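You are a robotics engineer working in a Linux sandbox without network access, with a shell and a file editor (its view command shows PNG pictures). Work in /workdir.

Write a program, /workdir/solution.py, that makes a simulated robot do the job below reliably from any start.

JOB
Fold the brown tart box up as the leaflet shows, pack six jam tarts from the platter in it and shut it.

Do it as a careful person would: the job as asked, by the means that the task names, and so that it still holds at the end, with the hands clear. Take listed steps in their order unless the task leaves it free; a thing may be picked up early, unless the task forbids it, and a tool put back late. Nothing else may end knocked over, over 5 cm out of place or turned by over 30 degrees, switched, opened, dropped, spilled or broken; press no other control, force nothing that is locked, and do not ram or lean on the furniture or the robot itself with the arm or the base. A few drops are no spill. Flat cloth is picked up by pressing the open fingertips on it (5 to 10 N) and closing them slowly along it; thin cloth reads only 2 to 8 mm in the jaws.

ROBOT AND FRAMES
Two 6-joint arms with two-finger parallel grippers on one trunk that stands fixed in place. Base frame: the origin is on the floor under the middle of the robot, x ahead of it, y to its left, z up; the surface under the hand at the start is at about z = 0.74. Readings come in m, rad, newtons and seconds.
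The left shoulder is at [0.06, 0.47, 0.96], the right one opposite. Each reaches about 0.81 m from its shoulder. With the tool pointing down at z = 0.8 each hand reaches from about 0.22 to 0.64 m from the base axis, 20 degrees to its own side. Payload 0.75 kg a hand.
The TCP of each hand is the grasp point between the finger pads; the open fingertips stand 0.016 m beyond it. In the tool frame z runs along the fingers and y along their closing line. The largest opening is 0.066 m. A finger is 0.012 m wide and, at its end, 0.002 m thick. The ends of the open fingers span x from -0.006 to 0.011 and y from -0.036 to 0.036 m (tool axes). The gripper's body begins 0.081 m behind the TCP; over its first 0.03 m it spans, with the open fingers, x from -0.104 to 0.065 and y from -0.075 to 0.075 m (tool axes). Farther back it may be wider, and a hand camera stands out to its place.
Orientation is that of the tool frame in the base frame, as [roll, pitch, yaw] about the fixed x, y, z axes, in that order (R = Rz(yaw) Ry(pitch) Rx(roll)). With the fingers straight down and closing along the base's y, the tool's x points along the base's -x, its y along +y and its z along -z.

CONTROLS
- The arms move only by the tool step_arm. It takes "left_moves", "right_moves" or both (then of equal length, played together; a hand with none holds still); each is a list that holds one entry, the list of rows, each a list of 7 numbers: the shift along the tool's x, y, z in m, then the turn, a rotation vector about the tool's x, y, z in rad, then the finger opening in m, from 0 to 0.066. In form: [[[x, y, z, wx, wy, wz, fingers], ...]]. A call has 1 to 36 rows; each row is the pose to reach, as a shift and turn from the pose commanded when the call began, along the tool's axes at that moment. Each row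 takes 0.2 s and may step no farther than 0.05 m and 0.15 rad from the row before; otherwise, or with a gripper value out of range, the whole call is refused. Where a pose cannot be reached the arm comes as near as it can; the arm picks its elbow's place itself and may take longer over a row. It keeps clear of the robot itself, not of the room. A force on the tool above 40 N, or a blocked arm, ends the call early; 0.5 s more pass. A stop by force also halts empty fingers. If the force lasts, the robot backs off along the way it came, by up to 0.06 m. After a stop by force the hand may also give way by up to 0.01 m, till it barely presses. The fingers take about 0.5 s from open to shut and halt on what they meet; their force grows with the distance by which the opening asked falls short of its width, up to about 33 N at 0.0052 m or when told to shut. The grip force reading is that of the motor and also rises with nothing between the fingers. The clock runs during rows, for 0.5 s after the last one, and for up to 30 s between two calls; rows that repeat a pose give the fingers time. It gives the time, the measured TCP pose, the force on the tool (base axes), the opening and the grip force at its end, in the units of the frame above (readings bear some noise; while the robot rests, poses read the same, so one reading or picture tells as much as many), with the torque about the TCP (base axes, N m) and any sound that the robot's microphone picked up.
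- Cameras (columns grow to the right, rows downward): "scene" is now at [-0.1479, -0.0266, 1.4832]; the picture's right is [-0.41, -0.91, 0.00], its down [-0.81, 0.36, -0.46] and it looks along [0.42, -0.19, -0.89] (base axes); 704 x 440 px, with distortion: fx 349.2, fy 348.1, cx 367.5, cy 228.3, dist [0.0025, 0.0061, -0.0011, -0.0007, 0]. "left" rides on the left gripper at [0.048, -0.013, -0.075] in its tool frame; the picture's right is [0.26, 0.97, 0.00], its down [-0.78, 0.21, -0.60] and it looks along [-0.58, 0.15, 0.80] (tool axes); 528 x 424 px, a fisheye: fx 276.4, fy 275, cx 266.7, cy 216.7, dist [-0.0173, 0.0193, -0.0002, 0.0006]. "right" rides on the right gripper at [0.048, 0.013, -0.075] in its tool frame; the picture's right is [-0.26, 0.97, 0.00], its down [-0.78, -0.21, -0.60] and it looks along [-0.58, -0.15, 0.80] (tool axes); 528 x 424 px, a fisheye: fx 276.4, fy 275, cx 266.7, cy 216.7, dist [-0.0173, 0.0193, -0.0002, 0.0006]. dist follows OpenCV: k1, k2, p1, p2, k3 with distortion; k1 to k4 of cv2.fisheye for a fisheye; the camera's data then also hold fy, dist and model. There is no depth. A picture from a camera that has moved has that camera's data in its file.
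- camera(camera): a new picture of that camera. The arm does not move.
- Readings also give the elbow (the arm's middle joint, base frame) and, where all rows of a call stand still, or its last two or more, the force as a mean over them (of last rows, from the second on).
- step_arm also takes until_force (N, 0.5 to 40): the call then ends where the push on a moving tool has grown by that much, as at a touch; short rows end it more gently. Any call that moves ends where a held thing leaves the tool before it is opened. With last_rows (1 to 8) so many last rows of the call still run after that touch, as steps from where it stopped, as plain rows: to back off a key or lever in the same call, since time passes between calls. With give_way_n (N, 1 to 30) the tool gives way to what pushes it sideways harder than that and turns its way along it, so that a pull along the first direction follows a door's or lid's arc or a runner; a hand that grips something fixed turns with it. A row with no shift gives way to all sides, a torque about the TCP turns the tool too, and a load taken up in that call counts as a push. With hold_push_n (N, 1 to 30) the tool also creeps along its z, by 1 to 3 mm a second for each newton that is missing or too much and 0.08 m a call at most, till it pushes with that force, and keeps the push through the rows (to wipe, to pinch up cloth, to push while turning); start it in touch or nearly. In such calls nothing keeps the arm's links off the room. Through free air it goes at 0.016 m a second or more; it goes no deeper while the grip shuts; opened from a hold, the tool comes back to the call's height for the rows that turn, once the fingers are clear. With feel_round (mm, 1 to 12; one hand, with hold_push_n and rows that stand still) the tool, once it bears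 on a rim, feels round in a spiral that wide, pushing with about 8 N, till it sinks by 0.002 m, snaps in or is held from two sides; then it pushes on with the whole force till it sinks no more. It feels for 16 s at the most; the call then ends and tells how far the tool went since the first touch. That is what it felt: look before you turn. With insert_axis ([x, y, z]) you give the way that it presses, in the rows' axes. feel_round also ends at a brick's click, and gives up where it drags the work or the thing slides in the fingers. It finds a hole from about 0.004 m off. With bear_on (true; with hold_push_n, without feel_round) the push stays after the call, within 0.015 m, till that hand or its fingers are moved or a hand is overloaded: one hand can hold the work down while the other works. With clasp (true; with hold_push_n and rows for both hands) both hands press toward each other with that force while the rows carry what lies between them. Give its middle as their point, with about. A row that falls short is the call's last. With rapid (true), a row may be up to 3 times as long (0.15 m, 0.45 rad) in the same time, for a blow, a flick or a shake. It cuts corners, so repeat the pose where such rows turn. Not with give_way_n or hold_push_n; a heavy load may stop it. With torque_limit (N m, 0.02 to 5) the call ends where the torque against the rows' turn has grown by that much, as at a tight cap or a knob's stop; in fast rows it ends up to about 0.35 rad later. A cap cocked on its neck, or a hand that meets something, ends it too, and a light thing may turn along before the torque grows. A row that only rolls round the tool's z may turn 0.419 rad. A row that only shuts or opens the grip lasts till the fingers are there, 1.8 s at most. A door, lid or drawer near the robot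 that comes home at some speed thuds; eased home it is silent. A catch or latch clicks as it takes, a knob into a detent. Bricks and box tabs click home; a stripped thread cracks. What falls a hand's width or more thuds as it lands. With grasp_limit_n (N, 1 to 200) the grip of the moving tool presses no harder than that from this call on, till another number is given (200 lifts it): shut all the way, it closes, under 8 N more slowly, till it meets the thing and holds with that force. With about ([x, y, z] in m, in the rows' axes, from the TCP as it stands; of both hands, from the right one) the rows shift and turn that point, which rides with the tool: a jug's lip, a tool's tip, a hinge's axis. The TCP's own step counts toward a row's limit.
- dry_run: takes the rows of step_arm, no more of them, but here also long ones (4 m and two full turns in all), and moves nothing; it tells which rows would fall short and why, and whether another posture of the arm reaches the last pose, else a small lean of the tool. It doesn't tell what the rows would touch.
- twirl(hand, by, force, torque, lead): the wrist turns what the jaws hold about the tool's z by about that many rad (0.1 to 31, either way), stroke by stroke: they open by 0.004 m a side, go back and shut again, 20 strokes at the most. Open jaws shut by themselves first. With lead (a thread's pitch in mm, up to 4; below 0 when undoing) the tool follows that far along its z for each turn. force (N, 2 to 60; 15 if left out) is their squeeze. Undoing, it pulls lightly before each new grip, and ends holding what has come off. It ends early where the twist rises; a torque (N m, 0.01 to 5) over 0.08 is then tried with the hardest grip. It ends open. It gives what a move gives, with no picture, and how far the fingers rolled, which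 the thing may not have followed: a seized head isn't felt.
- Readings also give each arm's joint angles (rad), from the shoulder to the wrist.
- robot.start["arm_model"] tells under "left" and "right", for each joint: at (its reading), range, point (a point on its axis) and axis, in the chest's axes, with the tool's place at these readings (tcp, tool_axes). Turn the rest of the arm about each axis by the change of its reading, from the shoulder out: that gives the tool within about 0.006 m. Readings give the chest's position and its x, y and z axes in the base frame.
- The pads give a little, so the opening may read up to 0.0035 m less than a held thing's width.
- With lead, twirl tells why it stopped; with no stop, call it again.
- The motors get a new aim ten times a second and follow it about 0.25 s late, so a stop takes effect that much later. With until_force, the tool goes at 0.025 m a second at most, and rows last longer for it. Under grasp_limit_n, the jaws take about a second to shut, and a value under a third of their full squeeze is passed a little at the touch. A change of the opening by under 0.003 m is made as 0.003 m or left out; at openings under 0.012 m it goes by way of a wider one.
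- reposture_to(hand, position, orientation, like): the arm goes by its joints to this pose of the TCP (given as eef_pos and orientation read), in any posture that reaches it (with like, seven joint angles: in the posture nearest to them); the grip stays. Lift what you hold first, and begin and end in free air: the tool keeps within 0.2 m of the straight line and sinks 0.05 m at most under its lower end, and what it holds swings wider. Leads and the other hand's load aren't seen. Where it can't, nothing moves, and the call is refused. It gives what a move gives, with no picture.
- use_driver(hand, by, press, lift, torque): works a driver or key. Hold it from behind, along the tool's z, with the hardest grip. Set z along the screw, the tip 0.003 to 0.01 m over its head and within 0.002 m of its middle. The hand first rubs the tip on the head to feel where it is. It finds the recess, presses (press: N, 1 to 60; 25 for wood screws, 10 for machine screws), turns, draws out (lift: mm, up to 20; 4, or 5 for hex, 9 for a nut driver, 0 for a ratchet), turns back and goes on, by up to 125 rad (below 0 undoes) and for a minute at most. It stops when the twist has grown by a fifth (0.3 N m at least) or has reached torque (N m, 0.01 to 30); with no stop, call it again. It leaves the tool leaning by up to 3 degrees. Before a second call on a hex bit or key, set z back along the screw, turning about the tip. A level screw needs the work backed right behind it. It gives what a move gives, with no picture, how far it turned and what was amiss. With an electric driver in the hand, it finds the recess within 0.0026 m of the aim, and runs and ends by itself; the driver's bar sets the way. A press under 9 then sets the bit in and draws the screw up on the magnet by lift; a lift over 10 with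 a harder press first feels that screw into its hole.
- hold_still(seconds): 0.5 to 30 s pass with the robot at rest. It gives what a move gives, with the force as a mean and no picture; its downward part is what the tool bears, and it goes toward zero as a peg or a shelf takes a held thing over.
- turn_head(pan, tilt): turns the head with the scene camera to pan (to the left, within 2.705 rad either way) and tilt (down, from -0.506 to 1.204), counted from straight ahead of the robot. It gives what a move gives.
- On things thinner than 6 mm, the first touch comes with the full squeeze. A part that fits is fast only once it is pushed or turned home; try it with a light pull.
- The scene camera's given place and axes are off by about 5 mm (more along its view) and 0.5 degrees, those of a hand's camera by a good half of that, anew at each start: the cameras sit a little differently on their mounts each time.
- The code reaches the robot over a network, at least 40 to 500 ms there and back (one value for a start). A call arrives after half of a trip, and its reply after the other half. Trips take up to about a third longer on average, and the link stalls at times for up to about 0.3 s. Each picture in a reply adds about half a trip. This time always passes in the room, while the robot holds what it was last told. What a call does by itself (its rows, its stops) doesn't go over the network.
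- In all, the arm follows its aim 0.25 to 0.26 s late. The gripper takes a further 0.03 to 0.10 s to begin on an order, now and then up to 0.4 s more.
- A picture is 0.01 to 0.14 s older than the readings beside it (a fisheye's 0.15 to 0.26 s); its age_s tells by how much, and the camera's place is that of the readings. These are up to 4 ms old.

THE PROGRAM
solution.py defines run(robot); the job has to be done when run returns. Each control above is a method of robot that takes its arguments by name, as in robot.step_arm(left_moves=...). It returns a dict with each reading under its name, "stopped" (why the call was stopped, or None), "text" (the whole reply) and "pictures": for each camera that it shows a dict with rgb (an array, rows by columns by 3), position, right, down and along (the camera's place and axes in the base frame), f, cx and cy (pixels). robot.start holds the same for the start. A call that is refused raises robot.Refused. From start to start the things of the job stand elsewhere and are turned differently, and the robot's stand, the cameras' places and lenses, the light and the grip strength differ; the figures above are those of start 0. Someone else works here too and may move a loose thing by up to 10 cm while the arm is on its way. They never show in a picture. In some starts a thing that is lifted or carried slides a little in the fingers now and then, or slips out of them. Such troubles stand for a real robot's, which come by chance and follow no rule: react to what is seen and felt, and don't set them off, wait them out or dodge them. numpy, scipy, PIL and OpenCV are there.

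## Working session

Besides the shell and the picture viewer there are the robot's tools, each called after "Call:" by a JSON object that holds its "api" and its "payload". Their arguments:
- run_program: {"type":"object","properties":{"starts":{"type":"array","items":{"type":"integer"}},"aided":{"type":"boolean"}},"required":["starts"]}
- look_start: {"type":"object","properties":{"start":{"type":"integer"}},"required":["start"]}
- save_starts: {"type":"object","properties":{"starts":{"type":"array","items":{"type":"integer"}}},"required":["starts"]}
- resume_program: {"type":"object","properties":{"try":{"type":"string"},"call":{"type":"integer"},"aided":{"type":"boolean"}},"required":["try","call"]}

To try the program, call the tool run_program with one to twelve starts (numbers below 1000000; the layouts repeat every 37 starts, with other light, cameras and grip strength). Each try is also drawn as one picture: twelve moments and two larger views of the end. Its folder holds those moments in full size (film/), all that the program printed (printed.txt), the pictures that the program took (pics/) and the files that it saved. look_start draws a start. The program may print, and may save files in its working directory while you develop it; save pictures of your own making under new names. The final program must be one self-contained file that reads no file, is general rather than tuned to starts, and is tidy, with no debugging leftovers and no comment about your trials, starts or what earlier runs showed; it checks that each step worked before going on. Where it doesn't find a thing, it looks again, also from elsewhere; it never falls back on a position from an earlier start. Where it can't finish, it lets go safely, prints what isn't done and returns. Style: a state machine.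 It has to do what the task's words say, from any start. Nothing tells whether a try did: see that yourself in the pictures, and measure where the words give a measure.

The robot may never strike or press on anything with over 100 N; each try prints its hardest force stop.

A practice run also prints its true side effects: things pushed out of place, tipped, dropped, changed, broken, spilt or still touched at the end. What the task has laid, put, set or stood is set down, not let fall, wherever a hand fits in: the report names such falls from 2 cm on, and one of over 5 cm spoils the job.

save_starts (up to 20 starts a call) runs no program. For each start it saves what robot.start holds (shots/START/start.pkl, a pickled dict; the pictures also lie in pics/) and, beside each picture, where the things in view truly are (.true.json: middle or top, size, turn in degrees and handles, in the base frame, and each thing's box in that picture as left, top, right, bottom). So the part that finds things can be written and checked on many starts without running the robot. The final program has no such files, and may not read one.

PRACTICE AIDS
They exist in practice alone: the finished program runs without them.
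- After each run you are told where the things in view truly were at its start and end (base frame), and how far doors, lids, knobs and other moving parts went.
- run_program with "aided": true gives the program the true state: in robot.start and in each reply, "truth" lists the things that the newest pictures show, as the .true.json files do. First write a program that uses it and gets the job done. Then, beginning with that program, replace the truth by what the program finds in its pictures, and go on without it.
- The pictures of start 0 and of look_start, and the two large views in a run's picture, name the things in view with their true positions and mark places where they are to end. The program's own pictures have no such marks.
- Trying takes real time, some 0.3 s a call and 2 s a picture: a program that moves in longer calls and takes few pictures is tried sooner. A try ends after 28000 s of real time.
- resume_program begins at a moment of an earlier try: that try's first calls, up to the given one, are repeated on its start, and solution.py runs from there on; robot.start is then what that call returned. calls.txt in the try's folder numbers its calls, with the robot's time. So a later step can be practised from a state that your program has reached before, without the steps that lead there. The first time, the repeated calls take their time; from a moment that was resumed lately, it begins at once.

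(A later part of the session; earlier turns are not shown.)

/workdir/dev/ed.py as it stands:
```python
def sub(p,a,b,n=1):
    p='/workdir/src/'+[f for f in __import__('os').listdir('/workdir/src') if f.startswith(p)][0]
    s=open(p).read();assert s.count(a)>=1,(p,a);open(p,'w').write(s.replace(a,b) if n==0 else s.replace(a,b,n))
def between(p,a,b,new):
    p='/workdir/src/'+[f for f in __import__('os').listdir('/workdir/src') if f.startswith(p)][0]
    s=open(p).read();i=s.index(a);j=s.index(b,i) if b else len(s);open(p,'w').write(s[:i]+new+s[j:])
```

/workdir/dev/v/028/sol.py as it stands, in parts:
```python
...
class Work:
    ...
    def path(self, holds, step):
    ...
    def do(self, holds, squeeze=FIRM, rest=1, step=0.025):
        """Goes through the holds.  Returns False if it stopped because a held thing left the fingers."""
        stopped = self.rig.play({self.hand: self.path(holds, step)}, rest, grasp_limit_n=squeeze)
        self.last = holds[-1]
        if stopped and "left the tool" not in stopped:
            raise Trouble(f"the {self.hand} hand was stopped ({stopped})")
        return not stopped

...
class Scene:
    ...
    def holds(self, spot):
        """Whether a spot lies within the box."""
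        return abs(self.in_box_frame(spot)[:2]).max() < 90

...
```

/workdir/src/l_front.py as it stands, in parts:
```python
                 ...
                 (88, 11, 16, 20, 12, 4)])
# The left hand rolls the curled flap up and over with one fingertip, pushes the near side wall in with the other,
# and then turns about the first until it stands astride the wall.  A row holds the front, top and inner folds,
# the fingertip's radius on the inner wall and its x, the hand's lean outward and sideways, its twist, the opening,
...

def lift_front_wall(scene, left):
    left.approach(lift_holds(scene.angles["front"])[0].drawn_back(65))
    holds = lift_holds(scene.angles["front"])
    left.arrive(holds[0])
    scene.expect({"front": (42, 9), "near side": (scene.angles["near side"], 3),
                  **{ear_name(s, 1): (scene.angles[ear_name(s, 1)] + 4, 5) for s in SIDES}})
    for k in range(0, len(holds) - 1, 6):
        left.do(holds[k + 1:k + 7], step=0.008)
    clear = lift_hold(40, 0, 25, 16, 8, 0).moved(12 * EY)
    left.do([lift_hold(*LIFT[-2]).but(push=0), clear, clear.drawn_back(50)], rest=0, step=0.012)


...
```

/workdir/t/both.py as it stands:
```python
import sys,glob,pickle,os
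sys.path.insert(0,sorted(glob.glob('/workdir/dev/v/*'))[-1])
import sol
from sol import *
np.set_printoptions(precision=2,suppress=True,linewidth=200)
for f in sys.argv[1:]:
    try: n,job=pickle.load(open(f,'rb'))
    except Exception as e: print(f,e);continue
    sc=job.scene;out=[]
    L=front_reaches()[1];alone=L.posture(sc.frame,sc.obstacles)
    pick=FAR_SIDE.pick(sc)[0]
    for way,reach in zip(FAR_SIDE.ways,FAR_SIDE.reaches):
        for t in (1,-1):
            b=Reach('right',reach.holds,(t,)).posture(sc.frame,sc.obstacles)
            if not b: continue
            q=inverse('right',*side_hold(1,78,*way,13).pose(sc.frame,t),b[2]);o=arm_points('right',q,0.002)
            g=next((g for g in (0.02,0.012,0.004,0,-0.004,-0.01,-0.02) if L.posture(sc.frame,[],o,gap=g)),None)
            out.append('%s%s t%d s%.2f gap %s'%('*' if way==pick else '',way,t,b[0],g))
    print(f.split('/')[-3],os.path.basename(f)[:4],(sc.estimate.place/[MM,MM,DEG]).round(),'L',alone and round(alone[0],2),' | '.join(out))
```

```bash
cd /workdir; cat src/o_machine.py; cat src/h_holds.py
```

```text
# ---------------------------------------------------------------- the job, as a state machine
# Each state looks at how far the job has got, does one piece of work and names the state that comes next.

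CORNERS = ((-1, -1), (1, -1), (-1, 1), (1, 1))          # a side wall, and the end from which it is raised
ONE_SIDE = {corner: Stage(side_reaches(*corner)) for corner in CORNERS}
OTHER_SIDE = {corner: Stage(side_reaches(*corner) + EAR_REACHES, (0.425, -0.21, -6), 0.06) for corner in CORNERS}
EARS = Stage(EAR_REACHES, (0.425, -0.21, -6), 0.08)
TIPPING = Stage([PIN_CREASE, FRONT_CREASE], (0.425, -0.21, -2), 0.08)
CURL = Stage([curl_reach()], (0.425, -0.275, -3), 0.025)
FRONT = Stage(front_reaches() + [back_crease_reach()], (0.41, -0.19, -10), 0.012, lid_rises=True)
LID = Stage(LID_REACHES, (0.405, -0.155, 0), 0.025, lid_rises=True)
PACK = Stage(pack_reaches(), (0.385, -0.14, -3), 0.035, lid_rises=True)


def survey(scene):
    """Finds the flat blank, the platter and the leaflet."""
    for hand in HANDS:
        scene.rig.reposture(hand, PARK[hand])
    blank = (0, None, None)
    for gaze in GAZES:
        scene.rig.turn_head(gaze)
        picture = scene.rig.picture("scene")
        scene.see_things(picture)
        blank = max(blank, find_blank(picture), key=lambda found: found[0])
        if blank[0] > 0.55 and scene.platter:
            scene.rig.turn_head(GAZES[0])
            scene.estimate.put_box((*blank[1], blank[2]), 12 * MM)
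            scene.look()
            scene.bench_from = np.minimum(scene.bench_from, box_points(scene.estimate.poses()).min(0)[:2] - 0.035)
            return learn_right_arm
    raise Trouble("the blank or the platter can't be found")


def low_sides(scene):
    """The side walls that have yet to be raised; less will do once an ear that is folded in hinders the work."""
    return [s for s in SIDES if scene.angles[SIDES[s] + " side"]
            < (48 if max(scene.angles[ear_name(s, end)] for end in (1, -1)) > 40 else 66)]


def next_corner(scene):
    """The corner at which work on a side wall has been begun, or else the one that is best to reach; its stage."""
    def way(corner):
        place = stages[corner].choose(scene, ONE_SIDE[corner].reaches)
        folded = scene.angles[ear_name(*corner)] > 40
        return 1.0 if place is None else apart(place, scene.estimate.place) + 0.2 * (corner[1] > 0) + 0.5 * folded

    low = low_sides(scene)
    stages = {corner: (OTHER_SIDE if len(low) == 1 else ONE_SIDE)[corner] for corner in CORNERS if corner[0] in low}
    corner = next((corner for corner in stages if stages[corner] is scene.stage), None) or min(stages, key=way)
    return corner, stages[corner]


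def learn_right_arm(scene):
    """Looks at the blank with the right hand's camera: from wherever it reaches, then from close by."""
    way = scene.in_box_frame(shoulder("right")) * (1, 1, 0)
    views = [((0, -60, 0) + unit(way) * max(np.linalg.norm(way) - 440, back) + height * EZ, (0, -60, 0), turn)
             for back, height, turn in ((20, 290, 0), (90, 220, 40), (130, 250, -30))]
    used = calibrate(scene, "right", views)
    if used:
        scene.park("right")
        scene.see_things(scene.rig.picture("scene"))
        next_corner(scene)[1].make_room(scene)
    if used + calibrate(scene, "right", VIEWS["right"]) < 4:
        raise Trouble("the right hand's camera doesn't show the blank")
    return raise_sides


def raise_sides(scene):
    if not low_sides(scene):
        return fold_ears
    (s, end), stage = next_corner(scene)
    side, ear = scene.angles[SIDES[s] + " side"], scene.angles[ear_name(s, end)]
    if side < 29:
        kind = "wall" if side >= 9 else "lever" if ear >= 11 else "ear"
        stage.make_room(scene, pinch_reach(s, end, kind))
        pinch_up(scene, s, end, kind)
    else:
        stage.make_room(scene, crease_reach(s, end))
        crease_side(scene, s, end)
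    return raise_sides


def fold_ears(scene):
    if any(scene.angles[SIDES[s] + " side"] < 58 for s in low_sides(scene)):
        return raise_sides
    for s, end in ((-1, -1), (-1, 1), (1, 1), (1, -1)):
        if scene.angles[ear_name(s, end)] < 54:
            EARS.make_room(scene, sweep_reach(s, end))
            sweep_ear(scene, s, end)
            return fold_ears
    return learn_left_arm


def learn_left_arm(scene):
    scene.park("right")
    scene.see_things(scene.rig.picture("scene"))
    EARS.make_room(scene, PIN_FRONT)
    scene.park("right")
    if calibrate(scene, "left", VIEWS["left"]) < 2:
        raise Trouble("the left hand's camera doesn't show the box")
    return square_back_ears


def square_back_ears(scene):
    for s in SIDES:
        ear = scene.angles[ear_name(s, -1)]
        if ear < 84:
            EARS.make_room(scene, squeeze_reach(s), PIN_FRONT)
            hold_box_down(scene, PIN_FRONT.pick(scene)[1])
            squeeze_ear(scene, s, 165 if ear < 76 else 170)
            return square_back_ears
    scene.park("left")
    return break_creases


def break_creases(scene):
    angles = scene.angles
    if min(angles[ear_name(s, 1)] for s in SIDES) < 45:
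        return fold_ears
    if angles["inner"] < 40 and angles["front"] < 13:
        TIPPING.make_room(scene)
        break_front_crease(scene)
    elif angles["inner"] < 40:
        CURL.make_room(scene)
        curl_inner_wall(scene)
    elif angles["back"] < 15:
        FRONT.make_room(scene, back_crease_reach())
        break_back_crease(scene)
    else:
        return close_front
    return break_creases


def close_front(scene):
    FRONT.make_room(scene, *front_reaches())
    scene.clamp = roll_front_wall(scene)
    return latch_front


def latch_front(scene):
    if not latch_front_wall(scene, scene.clamp):
        raise Trouble("the front wall's tabs didn't click home")
    scene.expect({"front": (89, 12), "top": (85, 2), "inner": (94, 2), "far side": (89, 5), "near side": (89, 5)})
    scene.look("right", 4 * MM)
    return check_front


def review_front(scene):
    """Sees how the front wall stands after the hands have had to let go of it."""
    scene.park(*HANDS)
    scene.expect({"front": (66, 14), "top": (45, 20), "inner": (85, 14), "far side": (78, 7), "near side": (78, 7),
                  "far front ear": (75, 8), "near front ear": (75, 8)})
    scene.look()
    return check_front


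def check_front(scene):
    """With the hands off it, the front wall stays upright only if its tabs are in their slots."""
    if scene.angles["front"] < 80:
        return break_creases
    square = dict.fromkeys(("front", "far side", "near side", "far front ear", "near front ear"), (89.2, 0.5))
    scene.expect({**square, "top": (85, 2), "inner": (94, 2)})
    return fold_lid


def fold_lid(scene):
    angles = scene.angles
    raised = angles["back"] + angles["lid"] > 12
    flat = [s for s in SIDES if angles[SIDES[s] + " wing"] < 42]
    slanted = [s for s in SIDES if angles[SIDES[s] + " wing"] < 86]
    if not slanted and angles["flap"] > 40 and raised:
        return pack_tarts
    loose_flap = {"flap": (-12, 8)} if angles["flap"] < 20 else {}
    if flat and raised:
        holds, results = wing_twist(flat[0]), {SIDES[flat[0]] + " wing": (56, 12), "back": (angles["back"], 4),
                                               "lid": (-3, 3), **loose_flap}
    elif angles["flap"] <= 40 and raised:
        holds, results = flap_fold, {"flap": (51, 10), "back": (16, 6), "lid": (-2, 3)}
    elif slanted and not flat and angles["flap"] > 40:
        s = slanted[0]
        LID.make_room(scene, brace_reach(), hem_reach(s))
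        hold_box_down(scene, brace_reach())
        hem_wing(scene, s, (171 if s > 0 else 175) + 4 * (angles[SIDES[s] + " wing"] > 75))
        return fold_lid
    else:
        holds, results = lid_lift, {"back": (21, 7), "lid": (-2, 3), "far wing": (angles["far wing"], 3)}
    reach = held_reach(holds(angles))
    LID.make_room(scene, brace_reach(), reach)
    hold_box_down(scene, brace_reach())
    fold_by_grip(scene, holds, results)
    return fold_lid


def count_tarts(scene):
    find_all_tarts(scene)
    if len(scene.tarts) < 6:
        raise Trouble("not all six tarts can be found")
    return shut_lid if all(packed(scene, spot) for spot in scene.tarts) else place_tart


def pack_tarts(scene):
    scene.let_box_go()
    PACK.make_room(scene, *shut_reaches())
    return count_tarts


def place_tart(scene):
    if all(packed(scene, spot) for spot in scene.tarts):
        return count_tarts
    move_tart(scene, next_move(scene))
    return place_tart


def shut_lid(scene):
    PACK.make_room(scene, *shut_reaches(), brace_reach(CLEAR_OF_FLAP))
    hold_box_down(scene, brace_reach(CLEAR_OF_FLAP))
    left, right = swing_lid_over(scene)
    if not tuck_flap(left):
        raise Trouble("the flap doesn't go in")
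    press_lid_home(left)
    right.do([backstop(15), backstop(15).drawn_back(100)], rest=2)
    return check_lid


def check_lid(scene):
    """With the hands clear, sees whether the lid stays shut; if not, which step has to be done again."""
    scene.park(*HANDS)
    if lid_stands_open(scene):
        if scene.angles["lid"] > 10:
            scene.expect({"back": (49, 8), "lid": (49, 8), "flap": (40, 18)})
        scene.look(spread=10 * MM)
        square = all(scene.angles[SIDES[s] + " wing"] > 86 for s in SIDES)
        return count_tarts if square and scene.angles["flap"] > 35 else fold_lid
    scene.expect({"back": (88, 2), "lid": (87, 6), "flap": (90, 3)})
    scene.look(spread=8 * MM)
    work = Work(scene, lid_press_reach())
    work.approach(work.last)
    if scene.angles["back"] + scene.angles["lid"] > 174:
        scene.park("left")
        return None
    press_lid_again(work)
    return check_lid


# For each state: what isn't done if it fails, how often it may run, and the state to go on with after trouble.
STATES_OF_JOB = {
    survey: ("the things are not found", 2, survey),
    learn_right_arm: ("the box is not folded", 3, learn_right_arm),
    raise_sides: ("the side walls are not up", 36, raise_sides),
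    fold_ears: ("the ears are not folded in", 14, fold_ears),
    learn_left_arm: ("the box is only partly folded", 5, learn_left_arm),
    square_back_ears: ("the back ears are not square", 10, square_back_ears),
    break_creases: ("the front wall is not up", 26, break_creases),
    close_front: ("the front wall is not latched", 12, break_creases),
    latch_front: ("the front wall is not latched", 4, review_front),
    review_front: ("the front wall may not be latched", 6, review_front),
    check_front: ("the front wall may not be latched", 5, review_front),
    fold_lid: ("the lid's wings and flap are not folded", 18, fold_lid),
    pack_tarts: ("the tarts are not packed", 3, pack_tarts),
    count_tarts: ("the tarts are not all packed", 12, count_tarts),
    place_tart: ("the tarts are not all packed", 34, count_tarts),
    shut_lid: ("the lid is not shut", 4, check_lid),
    check_lid: ("the lid may not be quite shut", 7, check_lid),
}


class Job:
    def __init__(self, robot):
        self.scene, self.state = Scene(robot), survey
        self.runs = dict.fromkeys(STATES_OF_JOB, 0)
        self.lost = 0       # how often in a row the box couldn't be found after trouble

    def step(self):
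        """Runs the present state; after trouble the hands let go and the box is looked at afresh."""
        undone, most, fallback = STATES_OF_JOB[self.state]
        self.runs[self.state] += 1
        if self.runs[self.state] > most or self.lost > 3:
            print(f"Giving up: {undone}, and nothing after that is done.")
            self.state = None
            self.attempt(self.scene.withdraw)
            self.attempt(lambda: self.scene.park(*HANDS))
            return
        try:
            self.state, self.lost = self.state(self.scene), 0
        except (Trouble, self.scene.rig.robot.Refused) as trouble:
            print(f"Trying again, as {trouble}.")
            self.state = fallback
            self.attempt(self.scene.withdraw)
            if fallback is not survey:
                self.scene.estimate.doubt_folds()
                self.lost = 0 if self.attempt(lambda: self.scene.look(spread=10 * MM)) else self.lost + 1

    def attempt(self, action):
        """Does something that may fail without ending the job.  Returns whether it worked."""
        try:
            action()
        except (Trouble, self.scene.rig.robot.Refused) as trouble:
            print(f"Going on, though {trouble}.")
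            return False
        return True


def run(robot):
    job = Job(robot)
    while job.state:
        job.step()
# ---------------------------------------------------------------- holds
# A hold is a place of the hand in the box's frame: in mm and degrees, with z counted from the table.

PIN = 32            # the push that pins the card to the table; friction in the joints takes about 12 N of it
FIRM = 200          # the hardest grip
REACH = 0.597       # from the shoulder to the wrist
BASE = table_frame((0, 0, 0))


def sind(angle):
    return np.sin(angle * DEG)


def cosd(angle):
    return np.cos(angle * DEG)


def heading(angle):
    return np.array([cosd(angle), sind(angle)])


def steps(start, end, size):
    """Even steps from one value to another, without the first."""
    return np.linspace(start, end, max(1, int(np.ceil(abs(end - start) / size - 1e-9))) + 1)[1:]


def blend(start, end, count):
    """Even steps from one row of values to another, both included."""
    return np.linspace(np.array(start, float), np.array(end, float), count + 1)


class Hold:
    def __init__(self, point, along, closing, width, finger=0, grip=None, push=0):
        """`point` is the end of the pad ahead (1) or behind (-1) along `closing`, or the middle (0).

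        `grip` is the opening asked for, if not `width`; `push` is a force, or just its downward part."""
        self.axes = tool_axes(np.asarray(along, float), np.asarray(closing, float))
        self.middle = np.asarray(point, float) - finger * width / 2 * self.axes[:, 1]
        self.width = width
        self.grip = width if grip is None else grip
        self.push = push

    def pose(self, frame, turned):
        axes = frame[1] @ self.axes * [turned, turned, 1]
        return frame[0] + frame[1] @ self.middle * MM - axes @ TIP_CENTRE, axes

    def but(self, **changes):
        hold = copy.copy(self)
        vars(hold).update(changes)
        return hold

    def moved(self, shift):
        return self.but(middle=self.middle + shift)

    def drawn_back(self, distance):
        return self.moved(-distance * self.axes[:, 2]).but(push=0)

    def opened(self, width):
        return self.but(width=width, grip=width, push=0)

    def swung(self, pivot, axis, angle):
        turn = rot(axis * angle * DEG)
        return self.but(axes=turn @ self.axes, middle=pivot + turn @ (self.middle - pivot))


class Seam:
    """The upright plane across a crease that lies on the table: u runs outward from the crease."""

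    def __init__(self, x, y, out, length=0.0):
        self.origin, self.out, self.length = np.array([x, y, 0.0]), np.asarray(out, float), length

    def point(self, u, z):
        return self.origin + u * self.out + z * EZ

    def toward(self, angle):
        return cosd(angle) * self.out + sind(angle) * EZ

    def hold(self, u, z, lean, width, **options):
        """The inner fingertip at (u, z), with the hand leaning inward."""
        return Hold(self.point(u, z), self.toward(lean - 90), self.toward(lean), width, -1, **options)

    def on_flap(self, angle, radius, crease=None, **options):
        """The fingers shut on the faces of the flap, with their ends at a radius from the crease."""
        crease = self.point(0, 1.5) if crease is None else crease
        return Hold(crease + radius * self.toward(angle), -self.toward(angle), self.toward(angle - 90), 3,
                    grip=0, **options)


def on_panel(name, angles, point, along, **options):
    """The fingers shut on the faces of a panel; the point and their direction are given as it lies flat."""
    r, t = panel_poses((np.zeros(3), np.eye(3)), angles)[name]
    return Hold(r @ point + t / MM, r @ along, r @ EZ, 3, grip=0, **options)


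def side_hold(s, angle, y, lean, radius, **options):
    """The fingers shut on a side wall from above, the wrist leaning toward the front."""
    return on_panel(SIDES[s] + " side", {SIDES[s] + " side": angle}, (s * (SIDE_X + radius), y, 0),
                    (-s * cosd(lean), -sind(lean), 0), **options)


def leaning(out, side):
    """Axes for fingers that close along y, with the wrist leaning out over the front and toward the near side."""
    turn = rot(-out * DEG * EX)
    return -(cosd(side) * turn @ EZ - sind(side) * EX), turn @ EY


class Reach:
    """The holds that outline a piece of work for one hand, and the ways round that the hand may take."""

    def __init__(self, hand, holds, ways=(1, -1)):
        self.hand, self.holds, self.ways = hand, holds, ways

    def posture(self, frame, blocks, other=None, near=None, spare=0.0, gap=0.004):
        """The way round and the posture in which the hand gets through best: (score, turned, joints) or None."""
        hand, best = self.hand, None
        for turned in self.ways:
            corners = [hold.pose(frame, turned) for hold in self.holds]
            if max(np.linalg.norm(p - WRIST_TO_TCP * r[:, 2] - shoulder(hand)) for p, r in corners) > REACH - spare:
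                continue
            poses, widths = corners[:1], [self.holds[0].width * MM]
            for a, b, hold in zip(corners, corners[1:], self.holds[1:]):
                poses += line(a, b, 0.06, 0.18)
                widths += [hold.width * MM] * (len(poses) - len(widths))
            path = follow(hand, inverse(hand, *poses[0]), poses)
            if path is None or np.array(path)[:, 4].min() < 0.18 + 4 * spare:
                continue
            slack, room = min(map(joint_margin, path)), clearance(hand, path, widths, blocks, other).min()
            if slack > 0.04 + 4 * spare and room > gap + spare:
                score = min(slack, 0.3) + 10 * min(room, 0.035) - 0.1 * abs(np.array(path)[:, 3]).max()
                score -= 0 if near is None else 0.04 * abs(path[0] - near).max()
                if best is None or score > best[0]:
                    best = (score, turned, path[0])
        return best


class Choice:
    """Ways to do one piece of work, the best first; each is a row of arguments for `reach_for`."""

    def __init__(self, reach_for, ways):
        self.ways, self.reaches = ways, [reach_for(*way) for way in ways]

    def posture(self, *arguments, **options):
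        return next(filter(None, (reach.posture(*arguments, **options) for reach in self.reaches)), None)

    def pick(self, scene):
        """The way to take where the box stands now, and its reach."""
        options = list(zip(self.ways, self.reaches))
        return next((option for spare in (0.004, 0) for option in options
                     if option[1].posture(scene.frame, scene.obstacles, spare=spare)), options[0])


class Work:
    """One hand at one piece of work."""

    def __init__(self, scene, reach, frame=None, blocks=None):
        self.scene, self.rig, self.hand = scene, scene.rig, reach.hand
        self.arm = self.rig.arms[self.hand]
        self.frame = scene.frame if frame is None else frame
        blocks = scene.obstacles if blocks is None else blocks
        other = scene.other_arm(self.hand)
        best = (reach.posture(self.frame, blocks, other, self.arm.aimed_joints)
                or reach.posture(self.frame, blocks, other, self.arm.aimed_joints, gap=-0.004))
        if best is None:
            raise Trouble(f"the {self.hand} hand can't work there")
        _, self.turned, self.posture = best
        self.last = reach.holds[0]

    @property
    def width(self):
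        return self.arm.width / MM

    def fingertip(self, finger=0):
        """Where the end of a pad truly is."""
        position, axes = self.arm.pose
        tip = position + axes @ (TIP_CENTRE + finger * self.turned * self.arm.width / 2 * EY)
        return (tip - self.frame[0]) @ self.frame[1] / MM

    def approach(self, hold, look=True):
        """Travels to a hold in free air, and looks at the box from there."""
        goal = inverse(self.hand, *hold.pose(self.frame, self.turned), self.posture)
        self.scene.travel(self.hand, goal, hold.grip * MM)
        self.last = hold
        if look:
            self.look()

    def look(self, spread=2 * MM):
        self.scene.look(self.hand, spread)
        frame = self.scene.frame
        if np.linalg.norm(frame[0] - self.frame[0]) + 0.2 * np.linalg.norm(frame[1][0] - self.frame[1][0]) > 0.04:
            raise Trouble("the box isn't where it was")
        self.frame = frame

    def reaches(self, hold):
        return follow(self.hand, self.arm.aimed_joints, [hold.pose(self.frame, self.turned)]) is not None

    def path(self, holds, step):
        poses, extras, last = [], [], self.arm.aimed_pose
        for hold in holds:
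            poses += line(last, hold.pose(self.frame, self.turned), step, 0.12)
            push = hold.push if np.isscalar(hold.push) else self.frame[1] @ hold.push
            extras += [(hold.grip * MM, push)] * (len(poses) - len(extras))
            last = poses[-1]
        joints = follow(self.hand, self.arm.aimed_joints, poses)
        if joints is None:
            raise Trouble(f"the {self.hand} hand can't reach its work")
        return [(q, *extra) for q, extra in zip(joints, extras)]

    def do(self, holds, squeeze=FIRM, rest=1, step=0.025):
        """Goes through the holds.  Returns False if it stopped because a held thing left the fingers."""
        stopped = self.rig.play({self.hand: self.path(holds, step)}, rest, grasp_limit_n=squeeze)
        self.last = holds[-1]
        if stopped and "left the tool" not in stopped:
            raise Trouble(f"the {self.hand} hand was stopped ({stopped})")
        return not stopped

    def carry(self, holds, squeeze=FIRM, rest=1, step=0.025):
        """Goes through holds in which the fingers have to keep what they hold."""
        if not self.do(holds, squeeze, rest, step):
            raise Trouble(f"the {self.hand} hand lost its hold")

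    def arrive(self, hold):
        """Goes to a hold that touches nothing, exactly."""
        self.do([hold])
        self.rig.settle(self.hand)

    def clamp(self, holds, widest=6.5):
        """Goes through holds in which the fingers shut, and waits for them.  Returns whether they hold a panel."""
        self.do(holds, rest=2)
        if self.width > 4:
            self.do(holds[-1:] * 3)
        return 0.8 < self.width < widest

    def take_card(self, hold):
        """Shuts the fingers on a panel that stands between them."""
        if not self.clamp([hold.but(push=0)] * 3):
            raise Trouble(f"the {self.hand} hand missed the card")

    def let_go(self, width=24, distance=70):
        hold = self.last.opened(width)
        ease = [self.last.but(push=self.last.push / 2), self.last.but(push=0)] if np.any(self.last.push) else []
        self.do(ease + [hold] * 3 + [hold.drawn_back(distance)], rest=2)

    def lift_off(self, distance=80):
        """Takes the push off fingertips that press on something, and draws them back."""
        self.do([self.last.but(push=self.last.push / 2), self.last.moved(4 * EZ).but(push=0),
                 self.last.moved(4 * EZ).drawn_back(distance)], rest=2)
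```

```bash
cd /workdir; python - <<'EOF'
import sys
sys.path.insert(0,'/workdir/dev')
from ed import *
sub('l','''    for k in range(0, len(holds) - 1, 6):
        left.do(holds[k + 1:k + 7], step=0.008)
''','''    left.do(holds[1:], step=0.008)
''')
sub('l','''def lift_front_wall(scene, left):
''','''def lift_front_wall(scene, left):
    """Pushes the front wall upright and lets it go again, so that the inner wall faces the finger more squarely."""
''')
sub('l','''# The left hand rolls the curled flap up and over with one fingertip, pushes the near side wall in with the other,
''','''# Next it rolls the curled flap up and over with one fingertip, pushes the near side wall in with the other,
''')
EOF
cat mk.py; sed -i 's/posture(sc.frame,\[\],o,gap=g)/posture(sc.frame,[SHOULDER_PLATE],o,gap=g)/' t/both.py; python mk.py "False" ; ls dev/v | tail -3; ls runs/166_*/ck/*close_front* | head -20; ls runs/15[125]_*/ck/*close_front* | wc -l; grep -n "def play" -A60 src/f_motion.py
```

```text
"""python mk.py ['until expr'] ['hook code'] : writes a practice solution.py that runs the present sources under the harness"""
import glob,os,sys,shutil
n=len(glob.glob('/workdir/dev/v/*'));d='/workdir/dev/v/%03d'%n;os.makedirs(d)
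os.system('python /workdir/build.py %s/sol.py'%d);[shutil.copy(f,d) for f in ['/workdir/dev/har.py']+glob.glob('/workdir/dev/x[0-9]*.py')]
until=sys.argv[1] if len(sys.argv)>1 and sys.argv[1] else 'False';hook=sys.argv[2] if len(sys.argv)>2 else 'pass'
open('/workdir/solution.py','w').write('import sys\nsys.path.insert(0,%r)\nimport har,sol\nfrom sol import *\ndef hook(job):\n    scene=job.scene\n    %s\ndef run(robot):\n    har.main(robot,lambda job: %s,hook)\n'%(d,hook.replace('\n','\n    '),until));print(d)
/workdir/dev/v/029
027
028
029
runs/166_start106/ck/0348_559.6_close_front.pkl
runs/166_start106/ck/0384_611.8_close_front.pkl
runs/166_start110/ck/0347_537.4_close_front.pkl
runs/166_start110/ck/0383_589.4_close_front.pkl
runs/166_start110/ck/0396_610.3_close_front.pkl
runs/166_start91/ck/0391_548.1_close_front.pkl
runs/166_start91/ck/0422_591.6_close_front.pkl
runs/166_start91/ck/0462_646.8_close_front.pkl
runs/166_start94/ck/0350_629.8_close_front.pkl
runs/166_start94/ck/0386_689.9_close_front.pkl
68
155:    def play(self, paths, rest=0, **options):
156-        """Plays paths of one or both hands together.  Returns why the robot stopped, if it did."""
157-        paths = {hand: self.arms[hand].commands(path + path[-1:] * rest) for hand, path in paths.items()}
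158-        length = max(len(path) for path in paths.values())
159-        paths = {hand: path + path[-1:] * (length - len(path)) for hand, path in paths.items()}
160-        first = 0
161-        while first < length:
162-            count = self.rows_that_fit(paths, first, length)
163-            moves = {hand + "_moves": self.arms[hand].rows(path[first:first + count])
164-                     for hand, path in paths.items()}
165-            reply = self.take(self.robot.step_arm(**moves, **options))
166-            if reply["stopped"] or "out of reach" in reply["text"]:
167-                self.stops += 1
168-                for hand in HANDS if reply["stopped"] else paths:
169-                    self.arms[hand].restart()
170-                return reply["stopped"] or "out of reach"
171-            first += count
172-        return None
173-
174-    @staticmethod
175-    def rows_that_fit(paths, first, length):
176-        count = min(MOST_ROWS, length - first)
177-        for hand, path in paths.items():
178-            start = forward(hand, path[first][0])[1]
179-            for k in range(count):
180-                if np.linalg.norm(rotvec(start.T @ forward(hand, path[first + k][0])[1])) > 2.5:
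181-                    count = k
182-                    break
183-        return count
184-
185-    def settle(self, hand, within=0.8 * MM, tries=4):
186-        """Brings a free hand to its aim."""
187-        arm = self.arms[hand]
188-        for _ in range(tries):
189-            if np.linalg.norm(arm.pose[0] - arm.aimed_pose[0]) < within:
190-                return
191-            arm.correct()
192-            if self.play({hand: [(arm.aimed_joints, None, 0)]}, rest=1):
193-                return
194-
195-    def reposture(self, hand, q):
196-        """Goes to a posture by the joints, which also makes the command known exactly."""
197-        arm = self.arms[hand]
198-        arm.bias[:] = 0
199-        command = arm.commands([(q, None, 0)])[-1][0]
200-        position, axes = forward(hand, command)
201-        self.take(self.robot.reposture_to(
202-            hand=hand, position=position.tolist(), like=np.insert(command, 2, 0).tolist(),
203-            orientation=Rotation.from_matrix(axes).as_euler("xyz").tolist()))
204-        arm.command = command
205-
206-    def picture(self, camera):
207-        data = self.robot.camera(camera=camera)["pictures"][camera]
208-        if camera == "scene":
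209-            picture = Picture(camera, data)
210-        else:
211-            arm = self.arms[camera]
212-            picture = Picture(camera, data, arm.joints, arm.tool_reading)
213-        picture.sort_colours(self.palettes[camera])
214-        self.estimate.place_camera(picture)
215-        return picture
```

```bash
cd /workdir; nproc; time (ls runs/166_*/ck/*close_front* runs/15[125]_*/ck/*close_front* | xargs -P 4 -n 20 python t/both.py | sort)
```

```text
2
151_start15 0341 [ 414. -183.   -7.] L 0.21 *(-35, -18) t1 s0.54 gap 0.02 | *(-35, -18) t-1 s0.54 gap 0.02 | (-45, -25) t1 s0.55 gap 0.02 | (-45, -25) t-1 s0.55 gap 0.02 | (-30, -35) t1 s0.52 gap 0.02 | (-30, -35) t-1 s0.52 gap 0.02
151_start15 0369 [ 407. -185.   -7.] L 0.19 *(-35, -18) t1 s0.61 gap 0.012 | *(-35, -18) t-1 s0.61 gap 0.012 | (-45, -25) t1 s0.59 gap 0.012 | (-45, -25) t-1 s0.59 gap 0.012 | (-30, -35) t1 s0.56 gap 0.012 | (-30, -35) t-1 s0.52 gap 0.012
151_start16 0350 [ 411. -189.   -9.] L 0.26 *(-35, -18) t1 s0.61 gap 0.02 | *(-35, -18) t-1 s0.61 gap 0.02 | (-45, -25) t1 s0.59 gap 0.02 | (-45, -25) t-1 s0.59 gap 0.02 | (-30, -35) t1 s0.55 gap 0.02 | (-30, -35) t-1 s0.52 gap 0.02
151_start18 0350 [ 414. -185.   -7.] L 0.24 *(-35, -18) t1 s0.47 gap 0.012 | *(-35, -18) t-1 s0.47 gap 0.012 | (-45, -25) t1 s0.45 gap 0.012 | (-45, -25) t-1 s0.44 gap 0.012 | (-30, -35) t1 s0.40 gap 0.012 | (-30, -35) t-1 s0.40 gap 0.012
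151_start2 0376 [ 409. -191.   -8.] L 0.21 *(-35, -18) t1 s0.61 gap 0.012 | *(-35, -18) t-1 s0.61 gap 0.012 | (-45, -25) t1 s0.59 gap 0.012 | (-45, -25) t-1 s0.59 gap 0.012 | (-30, -35) t1 s0.55 gap 0.012 | (-30, -35) t-1 s0.52 gap 0.012
151_start2 0402 [ 417. -199.  -15.] L 0.18 *(-35, -18) t1 s0.60 gap 0.02 | *(-35, -18) t-1 s0.60 gap 0.02 | (-45, -25) t1 s0.58 gap 0.02 | (-45, -25) t-1 s0.58 gap 0.02 | (-30, -35) t1 s0.55 gap 0.02 | (-30, -35) t-1 s0.52 gap 0.02
151_start20 0292 [ 410. -190.   -8.] L 0.23 *(-35, -18) t1 s0.53 gap 0.012 | *(-35, -18) t-1 s0.53 gap 0.012 | (-45, -25) t1 s0.49 gap 0.012 | (-45, -25) t-1 s0.49 gap 0.012 | (-30, -35) t1 s0.45 gap 0.012 | (-30, -35) t-1 s0.45 gap 0.012
151_start20 0316 [ 403. -190.   -7.] L 0.15 *(-35, -18) t1 s0.58 gap 0.004 | *(-35, -18) t-1 s0.57 gap 0.004 | (-45, -25) t1 s0.54 gap 0.004 | (-45, -25) t-1 s0.54 gap 0.004 | (-30, -35) t1 s0.50 gap 0.004 | (-30, -35) t-1 s0.49 gap 0.004
151_start21 0297 [ 410. -192.   -9.] L 0.25 *(-35, -18) t1 s0.61 gap 0.02 | *(-35, -18) t-1 s0.61 gap 0.02 | (-45, -25) t1 s0.59 gap 0.02 | (-45, -25) t-1 s0.58 gap 0.02 | (-30, -35) t1 s0.55 gap 0.02 | (-30, -35) t-1 s0.52 gap 0.02
151_start22 0359 [ 432. -189.   -8.] L 0.28 *(-35, -18) t1 s0.61 gap 0.02 | *(-35, -18) t-1 s0.61 gap 0.02 | (-45, -25) t1 s0.59 gap 0.02 | (-45, -25) t-1 s0.59 gap 0.02 | (-30, -35) t1 s0.56 gap 0.02 | (-30, -35) t-1 s0.53 gap 0.02
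151_start22 0398 [ 426. -195.  -14.] L 0.29 *(-35, -18) t1 s0.61 gap 0.02 | *(-35, -18) t-1 s0.61 gap 0.02 | (-45, -25) t1 s0.59 gap 0.02 | (-45, -25) t-1 s0.58 gap 0.02 | (-30, -35) t1 s0.55 gap 0.02 | (-30, -35) t-1 s0.52 gap 0.02
151_start22 0424 [ 428. -204.  -19.] L None *(-35, -18) t1 s0.60 gap None | *(-35, -18) t-1 s0.60 gap None | (-45, -25) t1 s0.58 gap None | (-45, -25) t-1 s0.58 gap None | (-30, -35) t1 s0.55 gap None | (-30, -35) t-1 s0.51 gap None
151_start33 0503 [ 398. -187.   -8.] L 0.15 
151_start33 0507 [ 399. -187.   -9.] L 0.16 
151_start33 0510 [ 399. -187.   -9.] L 0.16 
151_start33 0513 [ 399. -187.   -9.] L 0.16 
151_start33 0516 [ 399. -187.   -9.] L 0.16 
151_start5 0342 [ 425. -187.   -9.] L 0.18 *(-35, -18) t1 s0.61 gap 0.02 | *(-35, -18) t-1 s0.61 gap 0.02 | (-45, -25) t1 s0.59 gap 0.02 | (-45, -25) t-1 s0.59 gap 0.02 | (-30, -35) t1 s0.56 gap 0.02 | (-30, -35) t-1 s0.53 gap 0.02
151_start6 0325 [ 416. -200.  -11.] L 0.03 *(-35, -18) t1 s0.61 gap 0.02 | *(-35, -18) t-1 s0.61 gap 0.02 | (-45, -25) t1 s0.59 gap 0.02 | (-45, -25) t-1 s0.58 gap 0.02 | (-30, -35) t1 s0.55 gap 0.02 | (-30, -35) t-1 s0.52 gap 0.02
151_start8 0350 [ 430. -184.   -6.] L 0.34 *(-35, -18) t1 s0.61 gap 0.02 | *(-35, -18) t-1 s0.61 gap 0.02 | (-45, -25) t1 s0.59 gap 0.02 | (-45, -25) t-1 s0.59 gap 0.02 | (-30, -35) t1 s0.56 gap 0.02 | (-30, -35) t-1 s0.53 gap 0.02
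151_start8 0387 [ 417. -205.   -8.] L None *(-35, -18) t1 s0.61 gap None | *(-35, -18) t-1 s0.61 gap None | (-45, -25) t1 s0.59 gap None | (-45, -25) t-1 s0.59 gap None | (-30, -35) t1 s0.56 gap None | (-30, -35) t-1 s0.52 gap None
152_start0 0456 [ 406. -274.   -5.] L None 
152_start0 0491 [ 402. -219.  -22.] L None *(-35, -18) t1 s0.35 gap None | *(-35, -18) t-1 s0.35 gap None | (-45, -25) t1 s0.39 gap None | (-45, -25) t-1 s0.39 gap None | (-30, -35) t1 s0.34 gap None | (-30, -35) t-1 s0.34 gap None
152_start0 0538 [ 400. -186.  -18.] L None *(-35, -18) t1 s0.33 gap 0.02 | *(-35, -18) t-1 s0.33 gap 0.02 | (-45, -25) t1 s0.36 gap 0.02 | (-45, -25) t-1 s0.36 gap 0.02 | (-30, -35) t1 s0.31 gap 0.02 | (-30, -35) t-1 s0.31 gap 0.02
152_start17 0375 [ 425. -190.   -8.] L 0.33 *(-35, -18) t1 s0.60 gap 0.02 | *(-35, -18) t-1 s0.60 gap 0.02 | (-45, -25) t1 s0.57 gap 0.02 | (-45, -25) t-1 s0.57 gap 0.02 | (-30, -35) t1 s0.53 gap 0.02 | (-30, -35) t-1 s0.52 gap 0.02
152_start17 0398 [ 425. -200.  -14.] L 0.33 *(-35, -18) t1 s0.61 gap 0.02 | *(-35, -18) t-1 s0.60 gap 0.02 | (-45, -25) t1 s0.59 gap 0.02 | (-45, -25) t-1 s0.58 gap 0.02 | (-30, -35) t1 s0.55 gap 0.02 | (-30, -35) t-1 s0.52 gap 0.02
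152_start17 0447 [ 422. -164.   -9.] L 0.43 *(-35, -18) t1 s0.61 gap 0.02 | *(-35, -18) t-1 s0.61 gap 0.02 | (-45, -25) t1 s0.59 gap 0.02 | (-45, -25) t-1 s0.59 gap 0.02 | (-30, -35) t1 s0.56 gap 0.02 | (-30, -35) t-1 s0.53 gap 0.02
152_start23 0346 [ 429. -185.   -5.] L 0.31 *(-35, -18) t1 s0.61 gap 0.02 | *(-35, -18) t-1 s0.61 gap 0.02 | (-45, -25) t1 s0.59 gap 0.02 | (-45, -25) t-1 s0.59 gap 0.02 | (-30, -35) t1 s0.56 gap 0.02 | (-30, -35) t-1 s0.53 gap 0.02
152_start24 0353 [ 426. -189.   -9.] L 0.36 *(-35, -18) t1 s0.61 gap 0.02 | *(-35, -18) t-1 s0.61 gap 0.02 | (-45, -25) t1 s0.59 gap 0.02 | (-45, -25) t-1 s0.59 gap 0.02 | (-30, -35) t1 s0.56 gap 0.02 | (-30, -35) t-1 s0.53 gap 0.02
152_start24 0376 [ 426. -194.  -14.] L 0.36 *(-35, -18) t1 s0.61 gap 0.02 | *(-35, -18) t-1 s0.61 gap 0.02 | (-45, -25) t1 s0.59 gap 0.02 | (-45, -25) t-1 s0.59 gap 0.02 | (-30, -35) t1 s0.55 gap 0.02 | (-30, -35) t-1 s0.52 gap 0.02
152_start25 0415 [ 410. -187.   -9.] L 0.13 *(-35, -18) t1 s0.61 gap 0.02 | *(-35, -18) t-1 s0.61 gap 0.02 | (-45, -25) t1 s0.59 gap 0.02 | (-45, -25) t-1 s0.59 gap 0.02 | (-30, -35) t1 s0.55 gap 0.02 | (-30, -35) t-1 s0.52 gap 0.02
152_start28 0364 [ 425. -190.   -9.] L 0.06 *(-35, -18) t1 s0.61 gap 0.02 | *(-35, -18) t-1 s0.61 gap 0.02 | (-45, -25) t1 s0.59 gap 0.02 | (-45, -25) t-1 s0.59 gap 0.02 | (-30, -35) t1 s0.56 gap 0.02 | (-30, -35) t-1 s0.53 gap 0.02
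152_start29 0291 [ 409. -191.   -9.] L 0.23 *(-35, -18) t1 s0.61 gap 0.012 | *(-35, -18) t-1 s0.61 gap 0.012 | (-45, -25) t1 s0.59 gap 0.012 | (-45, -25) t-1 s0.59 gap 0.012 | (-30, -35) t1 s0.55 gap 0.012 | (-30, -35) t-1 s0.52 gap 0.012
152_start31 0313 [ 417. -190.   -6.] L 0.21 *(-35, -18) t1 s0.61 gap 0.02 | *(-35, -18) t-1 s0.61 gap 0.02 | (-45, -25) t1 s0.59 gap 0.02 | (-45, -25) t-1 s0.59 gap 0.02 | (-30, -35) t1 s0.56 gap 0.02 | (-30, -35) t-1 s0.53 gap 0.02
152_start32 0317 [ 411. -189.   -8.] L 0.17 *(-35, -18) t1 s0.61 gap 0.02 | *(-35, -18) t-1 s0.61 gap 0.02 | (-45, -25) t1 s0.59 gap 0.02 | (-45, -25) t-1 s0.59 gap 0.02 | (-30, -35) t1 s0.55 gap 0.02 | (-30, -35) t-1 s0.52 gap 0.02
152_start32 0342 [ 410. -194.  -12.] L 0.18 *(-35, -18) t1 s0.61 gap 0.02 | *(-35, -18) t-1 s0.60 gap 0.02 | (-45, -25) t1 s0.58 gap 0.02 | (-45, -25) t-1 s0.58 gap 0.02 | (-30, -35) t1 s0.55 gap 0.02 | (-30, -35) t-1 s0.52 gap 0.02
152_start33 0578 [ 390. -276.   -8.] L None 
152_start33 0582 [ 390. -275.   -8.] L None 
152_start33 0585 [ 390. -275.   -8.] L None 
152_start33 0588 [ 390. -275.   -8.] L None 
152_start33 0591 [ 390. -275.   -8.] L None 
152_start33 0594 [ 390. -275.   -8.] L None 
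152_start33 0597 [ 390. -275.   -8.] L None 
152_start33 0600 [ 390. -276.   -8.] L None 
152_start33 0603 [ 390. -275.   -8.] L None 
152_start33 0606 [ 390. -275.   -8.] L None 
152_start5 0341 [ 423. -187.   -9.] L 0.21 *(-35, -18) t1 s0.61 gap 0.02 | *(-35, -18) t-1 s0.61 gap 0.02 | (-45, -25) t1 s0.59 gap 0.02 | (-45, -25) t-1 s0.59 gap 0.02 | (-30, -35) t1 s0.56 gap 0.02 | (-30, -35) t-1 s0.53 gap 0.02
152_start5 0366 [ 416. -189.   -8.] L 0.24 *(-35, -18) t1 s0.61 gap 0.02 | *(-35, -18) t-1 s0.61 gap 0.02 | (-45, -25) t1 s0.59 gap 0.02 | (-45, -25) t-1 s0.59 gap 0.02 | (-30, -35) t1 s0.56 gap 0.02 | (-30, -35) t-1 s0.52 gap 0.02
155_start26 0312 [ 408. -188.   -8.] L 0.22 *(-35, -18) t1 s0.61 gap 0.012 | *(-35, -18) t-1 s0.61 gap 0.012 | (-45, -25) t1 s0.59 gap 0.012 | (-45, -25) t-1 s0.59 gap 0.012 | (-30, -35) t1 s0.55 gap 0.012 | (-30, -35) t-1 s0.52 gap 0.012
155_start33 0445 [ 403. -187.  -11.] L 0.25 
155_start35 0326 [ 428. -189.   -8.] L 0.35 *(-35, -18) t1 s0.61 gap 0.02 | *(-35, -18) t-1 s0.61 gap 0.02 | (-45, -25) t1 s0.59 gap 0.02 | (-45, -25) t-1 s0.59 gap 0.02 | (-30, -35) t1 s0.56 gap 0.02 | (-30, -35) t-1 s0.53 gap 0.02
155_start36 0347 [ 410. -203.  -15.] L None *(-35, -18) t1 s0.60 gap 0.02 | *(-35, -18) t-1 s0.60 gap 0.02 | (-45, -25) t1 s0.58 gap 0.02 | (-45, -25) t-1 s0.58 gap 0.02 | (-30, -35) t1 s0.55 gap 0.02 | (-30, -35) t-1 s0.51 gap 0.02
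155_start49 0375 [ 396. -203.  -14.] L 0.09 *(-35, -18) t1 s0.60 gap 0.012 | *(-35, -18) t-1 s0.60 gap 0.012 | (-45, -25) t1 s0.58 gap 0.012 | (-45, -25) t-1 s0.58 gap 0.012 | (-30, -35) t1 s0.54 gap 0.012 | (-30, -35) t-1 s0.51 gap 0.012
155_start49 0399 [ 393. -205.  -13.] L 0.09 *(-35, -18) t1 s0.60 gap 0.012 | *(-35, -18) t-1 s0.60 gap 0.012 | (-45, -25) t1 s0.58 gap 0.012 | (-45, -25) t-1 s0.58 gap 0.012 | (-30, -35) t1 s0.54 gap 0.012 | (-30, -35) t-1 s0.51 gap 0.012
155_start50 0458 [ 428. -189.   -8.] L 0.07 *(-35, -18) t1 s0.61 gap 0.02 | *(-35, -18) t-1 s0.61 gap 0.02 | (-45, -25) t1 s0.59 gap 0.02 | (-45, -25) t-1 s0.59 gap 0.02 | (-30, -35) t1 s0.56 gap 0.02 | (-30, -35) t-1 s0.53 gap 0.02
155_start50 0487 [ 421. -191.   -7.] L 0.11 *(-35, -18) t1 s0.61 gap 0.02 | *(-35, -18) t-1 s0.61 gap 0.02 | (-45, -25) t1 s0.59 gap 0.02 | (-45, -25) t-1 s0.59 gap 0.02 | (-30, -35) t1 s0.56 gap 0.02 | (-30, -35) t-1 s0.53 gap 0.02
155_start56 0421 [ 429. -185.  -12.] L None *(-35, -18) t1 s0.61 gap 0.02 | *(-35, -18) t-1 s0.61 gap 0.02 | (-45, -25) t1 s0.59 gap 0.02 | (-45, -25) t-1 s0.59 gap 0.02 | (-30, -35) t1 s0.56 gap 0.02 | (-30, -35) t-1 s0.52 gap 0.02
155_start56 0457 [ 422. -191.  -15.] L None *(-35, -18) t1 s0.60 gap 0.02 | *(-35, -18) t-1 s0.60 gap 0.02 | (-45, -25) t1 s0.59 gap 0.02 | (-45, -25) t-1 s0.58 gap 0.02 | (-30, -35) t1 s0.55 gap 0.02 | (-30, -35) t-1 s0.52 gap 0.02
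155_start56 0486 [ 418. -193.  -14.] L 0.08 *(-35, -18) t1 s0.60 gap 0.02 | *(-35, -18) t-1 s0.60 gap 0.02 | (-45, -25) t1 s0.59 gap 0.02 | (-45, -25) t-1 s0.58 gap 0.02 | (-30, -35) t1 s0.55 gap 0.02 | (-30, -35) t-1 s0.52 gap 0.02
155_start56 0508 [ 414. -195.  -13.] L None *(-35, -18) t1 s0.60 gap 0.02 | *(-35, -18) t-1 s0.60 gap 0.02 | (-45, -25) t1 s0.58 gap 0.02 | (-45, -25) t-1 s0.58 gap 0.02 | (-30, -35) t1 s0.55 gap 0.02 | (-30, -35) t-1 s0.52 gap 0.02
155_start56 0538 [ 422. -201.  -18.] L 0.08 *(-35, -18) t1 s0.60 gap 0.02 | *(-35, -18) t-1 s0.60 gap 0.02 | (-45, -25) t1 s0.58 gap 0.02 | (-45, -25) t-1 s0.58 gap 0.02 | (-30, -35) t1 s0.55 gap 0.02 | (-30, -35) t-1 s0.51 gap 0.02
155_start56 0568 [ 427. -224.  -16.] L None *(-35, -18) t1 s0.60 gap None | *(-35, -18) t-1 s0.60 gap None | (-45, -25) t1 s0.58 gap None | (-45, -25) t-1 s0.58 gap None | (-30, -35) t1 s0.55 gap None | (-30, -35) t-1 s0.52 gap None
155_start67 0343 [ 430. -276.   -0.] L None *(-35, -18) t1 s0.61 gap None | *(-35, -18) t-1 s0.61 gap None | (-45, -25) t1 s0.59 gap None | (-45, -25) t-1 s0.59 gap None | (-30, -35) t1 s0.55 gap None | (-30, -35) t-1 s0.54 gap None
155_start67 0385 [ 409. -189.   -8.] L None *(-35, -18) t1 s0.61 gap 0.012 | *(-35, -18) t-1 s0.61 gap 0.012 | (-45, -25) t1 s0.59 gap 0.012 | (-45, -25) t-1 s0.59 gap 0.012 | (-30, -35) t1 s0.55 gap 0.012 | (-30, -35) t-1 s0.52 gap 0.012
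155_start68 0335 [ 410. -191.   -9.] L 0.25 *(-35, -18) t1 s0.61 gap 0.02 | *(-35, -18) t-1 s0.61 gap 0.02 | (-45, -25) t1 s0.59 gap 0.02 | (-45, -25) t-1 s0.58 gap 0.02 | (-30, -35) t1 s0.55 gap 0.02 | (-30, -35) t-1 s0.52 gap 0.02
155_start68 0363 [ 408. -191.   -8.] L 0.2 *(-35, -18) t1 s0.61 gap 0.012 | *(-35, -18) t-1 s0.61 gap 0.012 | (-45, -25) t1 s0.59 gap 0.012 | (-45, -25) t-1 s0.58 gap 0.012 | (-30, -35) t1 s0.55 gap 0.012 | (-30, -35) t-1 s0.52 gap 0.012
155_start69 0312 [ 395. -187.  -14.] L 0.2 *(-35, -18) t1 s0.60 gap 0.012 | *(-35, -18) t-1 s0.60 gap 0.012 | (-45, -25) t1 s0.58 gap 0.012 | (-45, -25) t-1 s0.58 gap 0.012 | (-30, -35) t1 s0.54 gap 0.012 | (-30, -35) t-1 s0.51 gap 0.012
155_start69 0340 [ 390. -187.  -13.] L 0.19 *(-35, -18) t1 s0.60 gap 0.004 | *(-35, -18) t-1 s0.60 gap 0.004 | (-45, -25) t1 s0.58 gap 0.004 | (-45, -25) t-1 s0.58 gap 0.004 | (-30, -35) t1 s0.54 gap 0.004 | (-30, -35) t-1 s0.51 gap 0.004
166_start106 0348 [ 392. -188.  -13.] L 0.22 *(-35, -18) t1 s0.60 gap 0.004 | *(-35, -18) t-1 s0.60 gap 0.004 | (-45, -25) t1 s0.58 gap 0.004 | (-45, -25) t-1 s0.58 gap 0.004 | (-30, -35) t1 s0.54 gap 0.004 | (-30, -35) t-1 s0.51 gap 0.004
166_start106 0384 [ 388. -187.  -13.] L 0.17 *(-35, -18) t1 s0.60 gap 0.004 | *(-35, -18) t-1 s0.60 gap 0.004 | (-45, -25) t1 s0.58 gap 0.004 | (-45, -25) t-1 s0.58 gap 0.004 | (-30, -35) t1 s0.54 gap 0.004 | (-30, -35) t-1 s0.51 gap 0.004
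166_start110 0347 [ 413. -206.  -14.] L 0.02 *(-35, -18) t1 s0.60 gap 0.02 | *(-35, -18) t-1 s0.60 gap 0.02 | (-45, -25) t1 s0.58 gap 0.02 | (-45, -25) t-1 s0.58 gap 0.02 | (-30, -35) t1 s0.55 gap 0.02 | (-30, -35) t-1 s0.51 gap 0.02
166_start110 0383 [ 409. -208.  -13.] L 0.02 *(-35, -18) t1 s0.60 gap 0.02 | *(-35, -18) t-1 s0.60 gap 0.02 | (-45, -25) t1 s0.58 gap 0.02 | (-45, -25) t-1 s0.58 gap 0.02 | (-30, -35) t1 s0.55 gap 0.02 | (-30, -35) t-1 s0.52 gap 0.02
166_start110 0396 [ 409. -207.  -13.] L 0.02 *(-35, -18) t1 s0.60 gap 0.02 | *(-35, -18) t-1 s0.60 gap 0.02 | (-45, -25) t1 s0.58 gap 0.02 | (-45, -25) t-1 s0.58 gap 0.02 | (-30, -35) t1 s0.55 gap 0.02 | (-30, -35) t-1 s0.52 gap 0.02
166_start91 0391 [ 424. -190.   -9.] L 0.35 *(-35, -18) t1 s0.51 gap 0.02 | *(-35, -18) t-1 s0.50 gap 0.02 | (-45, -25) t1 s0.46 gap 0.02 | (-45, -25) t-1 s0.45 gap 0.02 | (-30, -35) t1 s0.39 gap 0.02 | (-30, -35) t-1 s0.39 gap 0.02
166_start91 0422 [ 418. -191.  -10.] L 0.31 *(-35, -18) t1 s0.56 gap 0.02 | *(-35, -18) t-1 s0.56 gap 0.02 | (-45, -25) t1 s0.51 gap 0.02 | (-45, -25) t-1 s0.51 gap 0.02 | (-30, -35) t1 s0.44 gap 0.02 | (-30, -35) t-1 s0.44 gap 0.02
166_start91 0462 [ 412. -192.   -9.] L 0.25 *(-35, -18) t1 s0.59 gap 0.02 | *(-35, -18) t-1 s0.59 gap 0.02 | (-45, -25) t1 s0.54 gap 0.02 | (-45, -25) t-1 s0.54 gap 0.02 | (-30, -35) t1 s0.48 gap 0.02 | (-30, -35) t-1 s0.47 gap 0.02
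166_start94 0350 [ 410. -189.   -8.] L 0.23 *(-35, -18) t1 s0.61 gap 0.012 | *(-35, -18) t-1 s0.61 gap 0.012 | (-45, -25) t1 s0.59 gap 0.012 | (-45, -25) t-1 s0.59 gap 0.012 | (-30, -35) t1 s0.52 gap 0.012 | (-30, -35) t-1 s0.52 gap 0.012
166_start94 0386 [ 404. -189.   -8.] L 0.17 *(-35, -18) t1 s0.61 gap 0.012 | *(-35, -18) t-1 s0.61 gap 0.012 | (-45, -25) t1 s0.59 gap 0.012 | (-45, -25) t-1 s0.58 gap 0.012 | (-30, -35) t1 s0.55 gap 0.012 | (-30, -35) t-1 s0.52 gap 0.012
real	0m5.211s
user	0m10.027s
sys	0m0.144s
```

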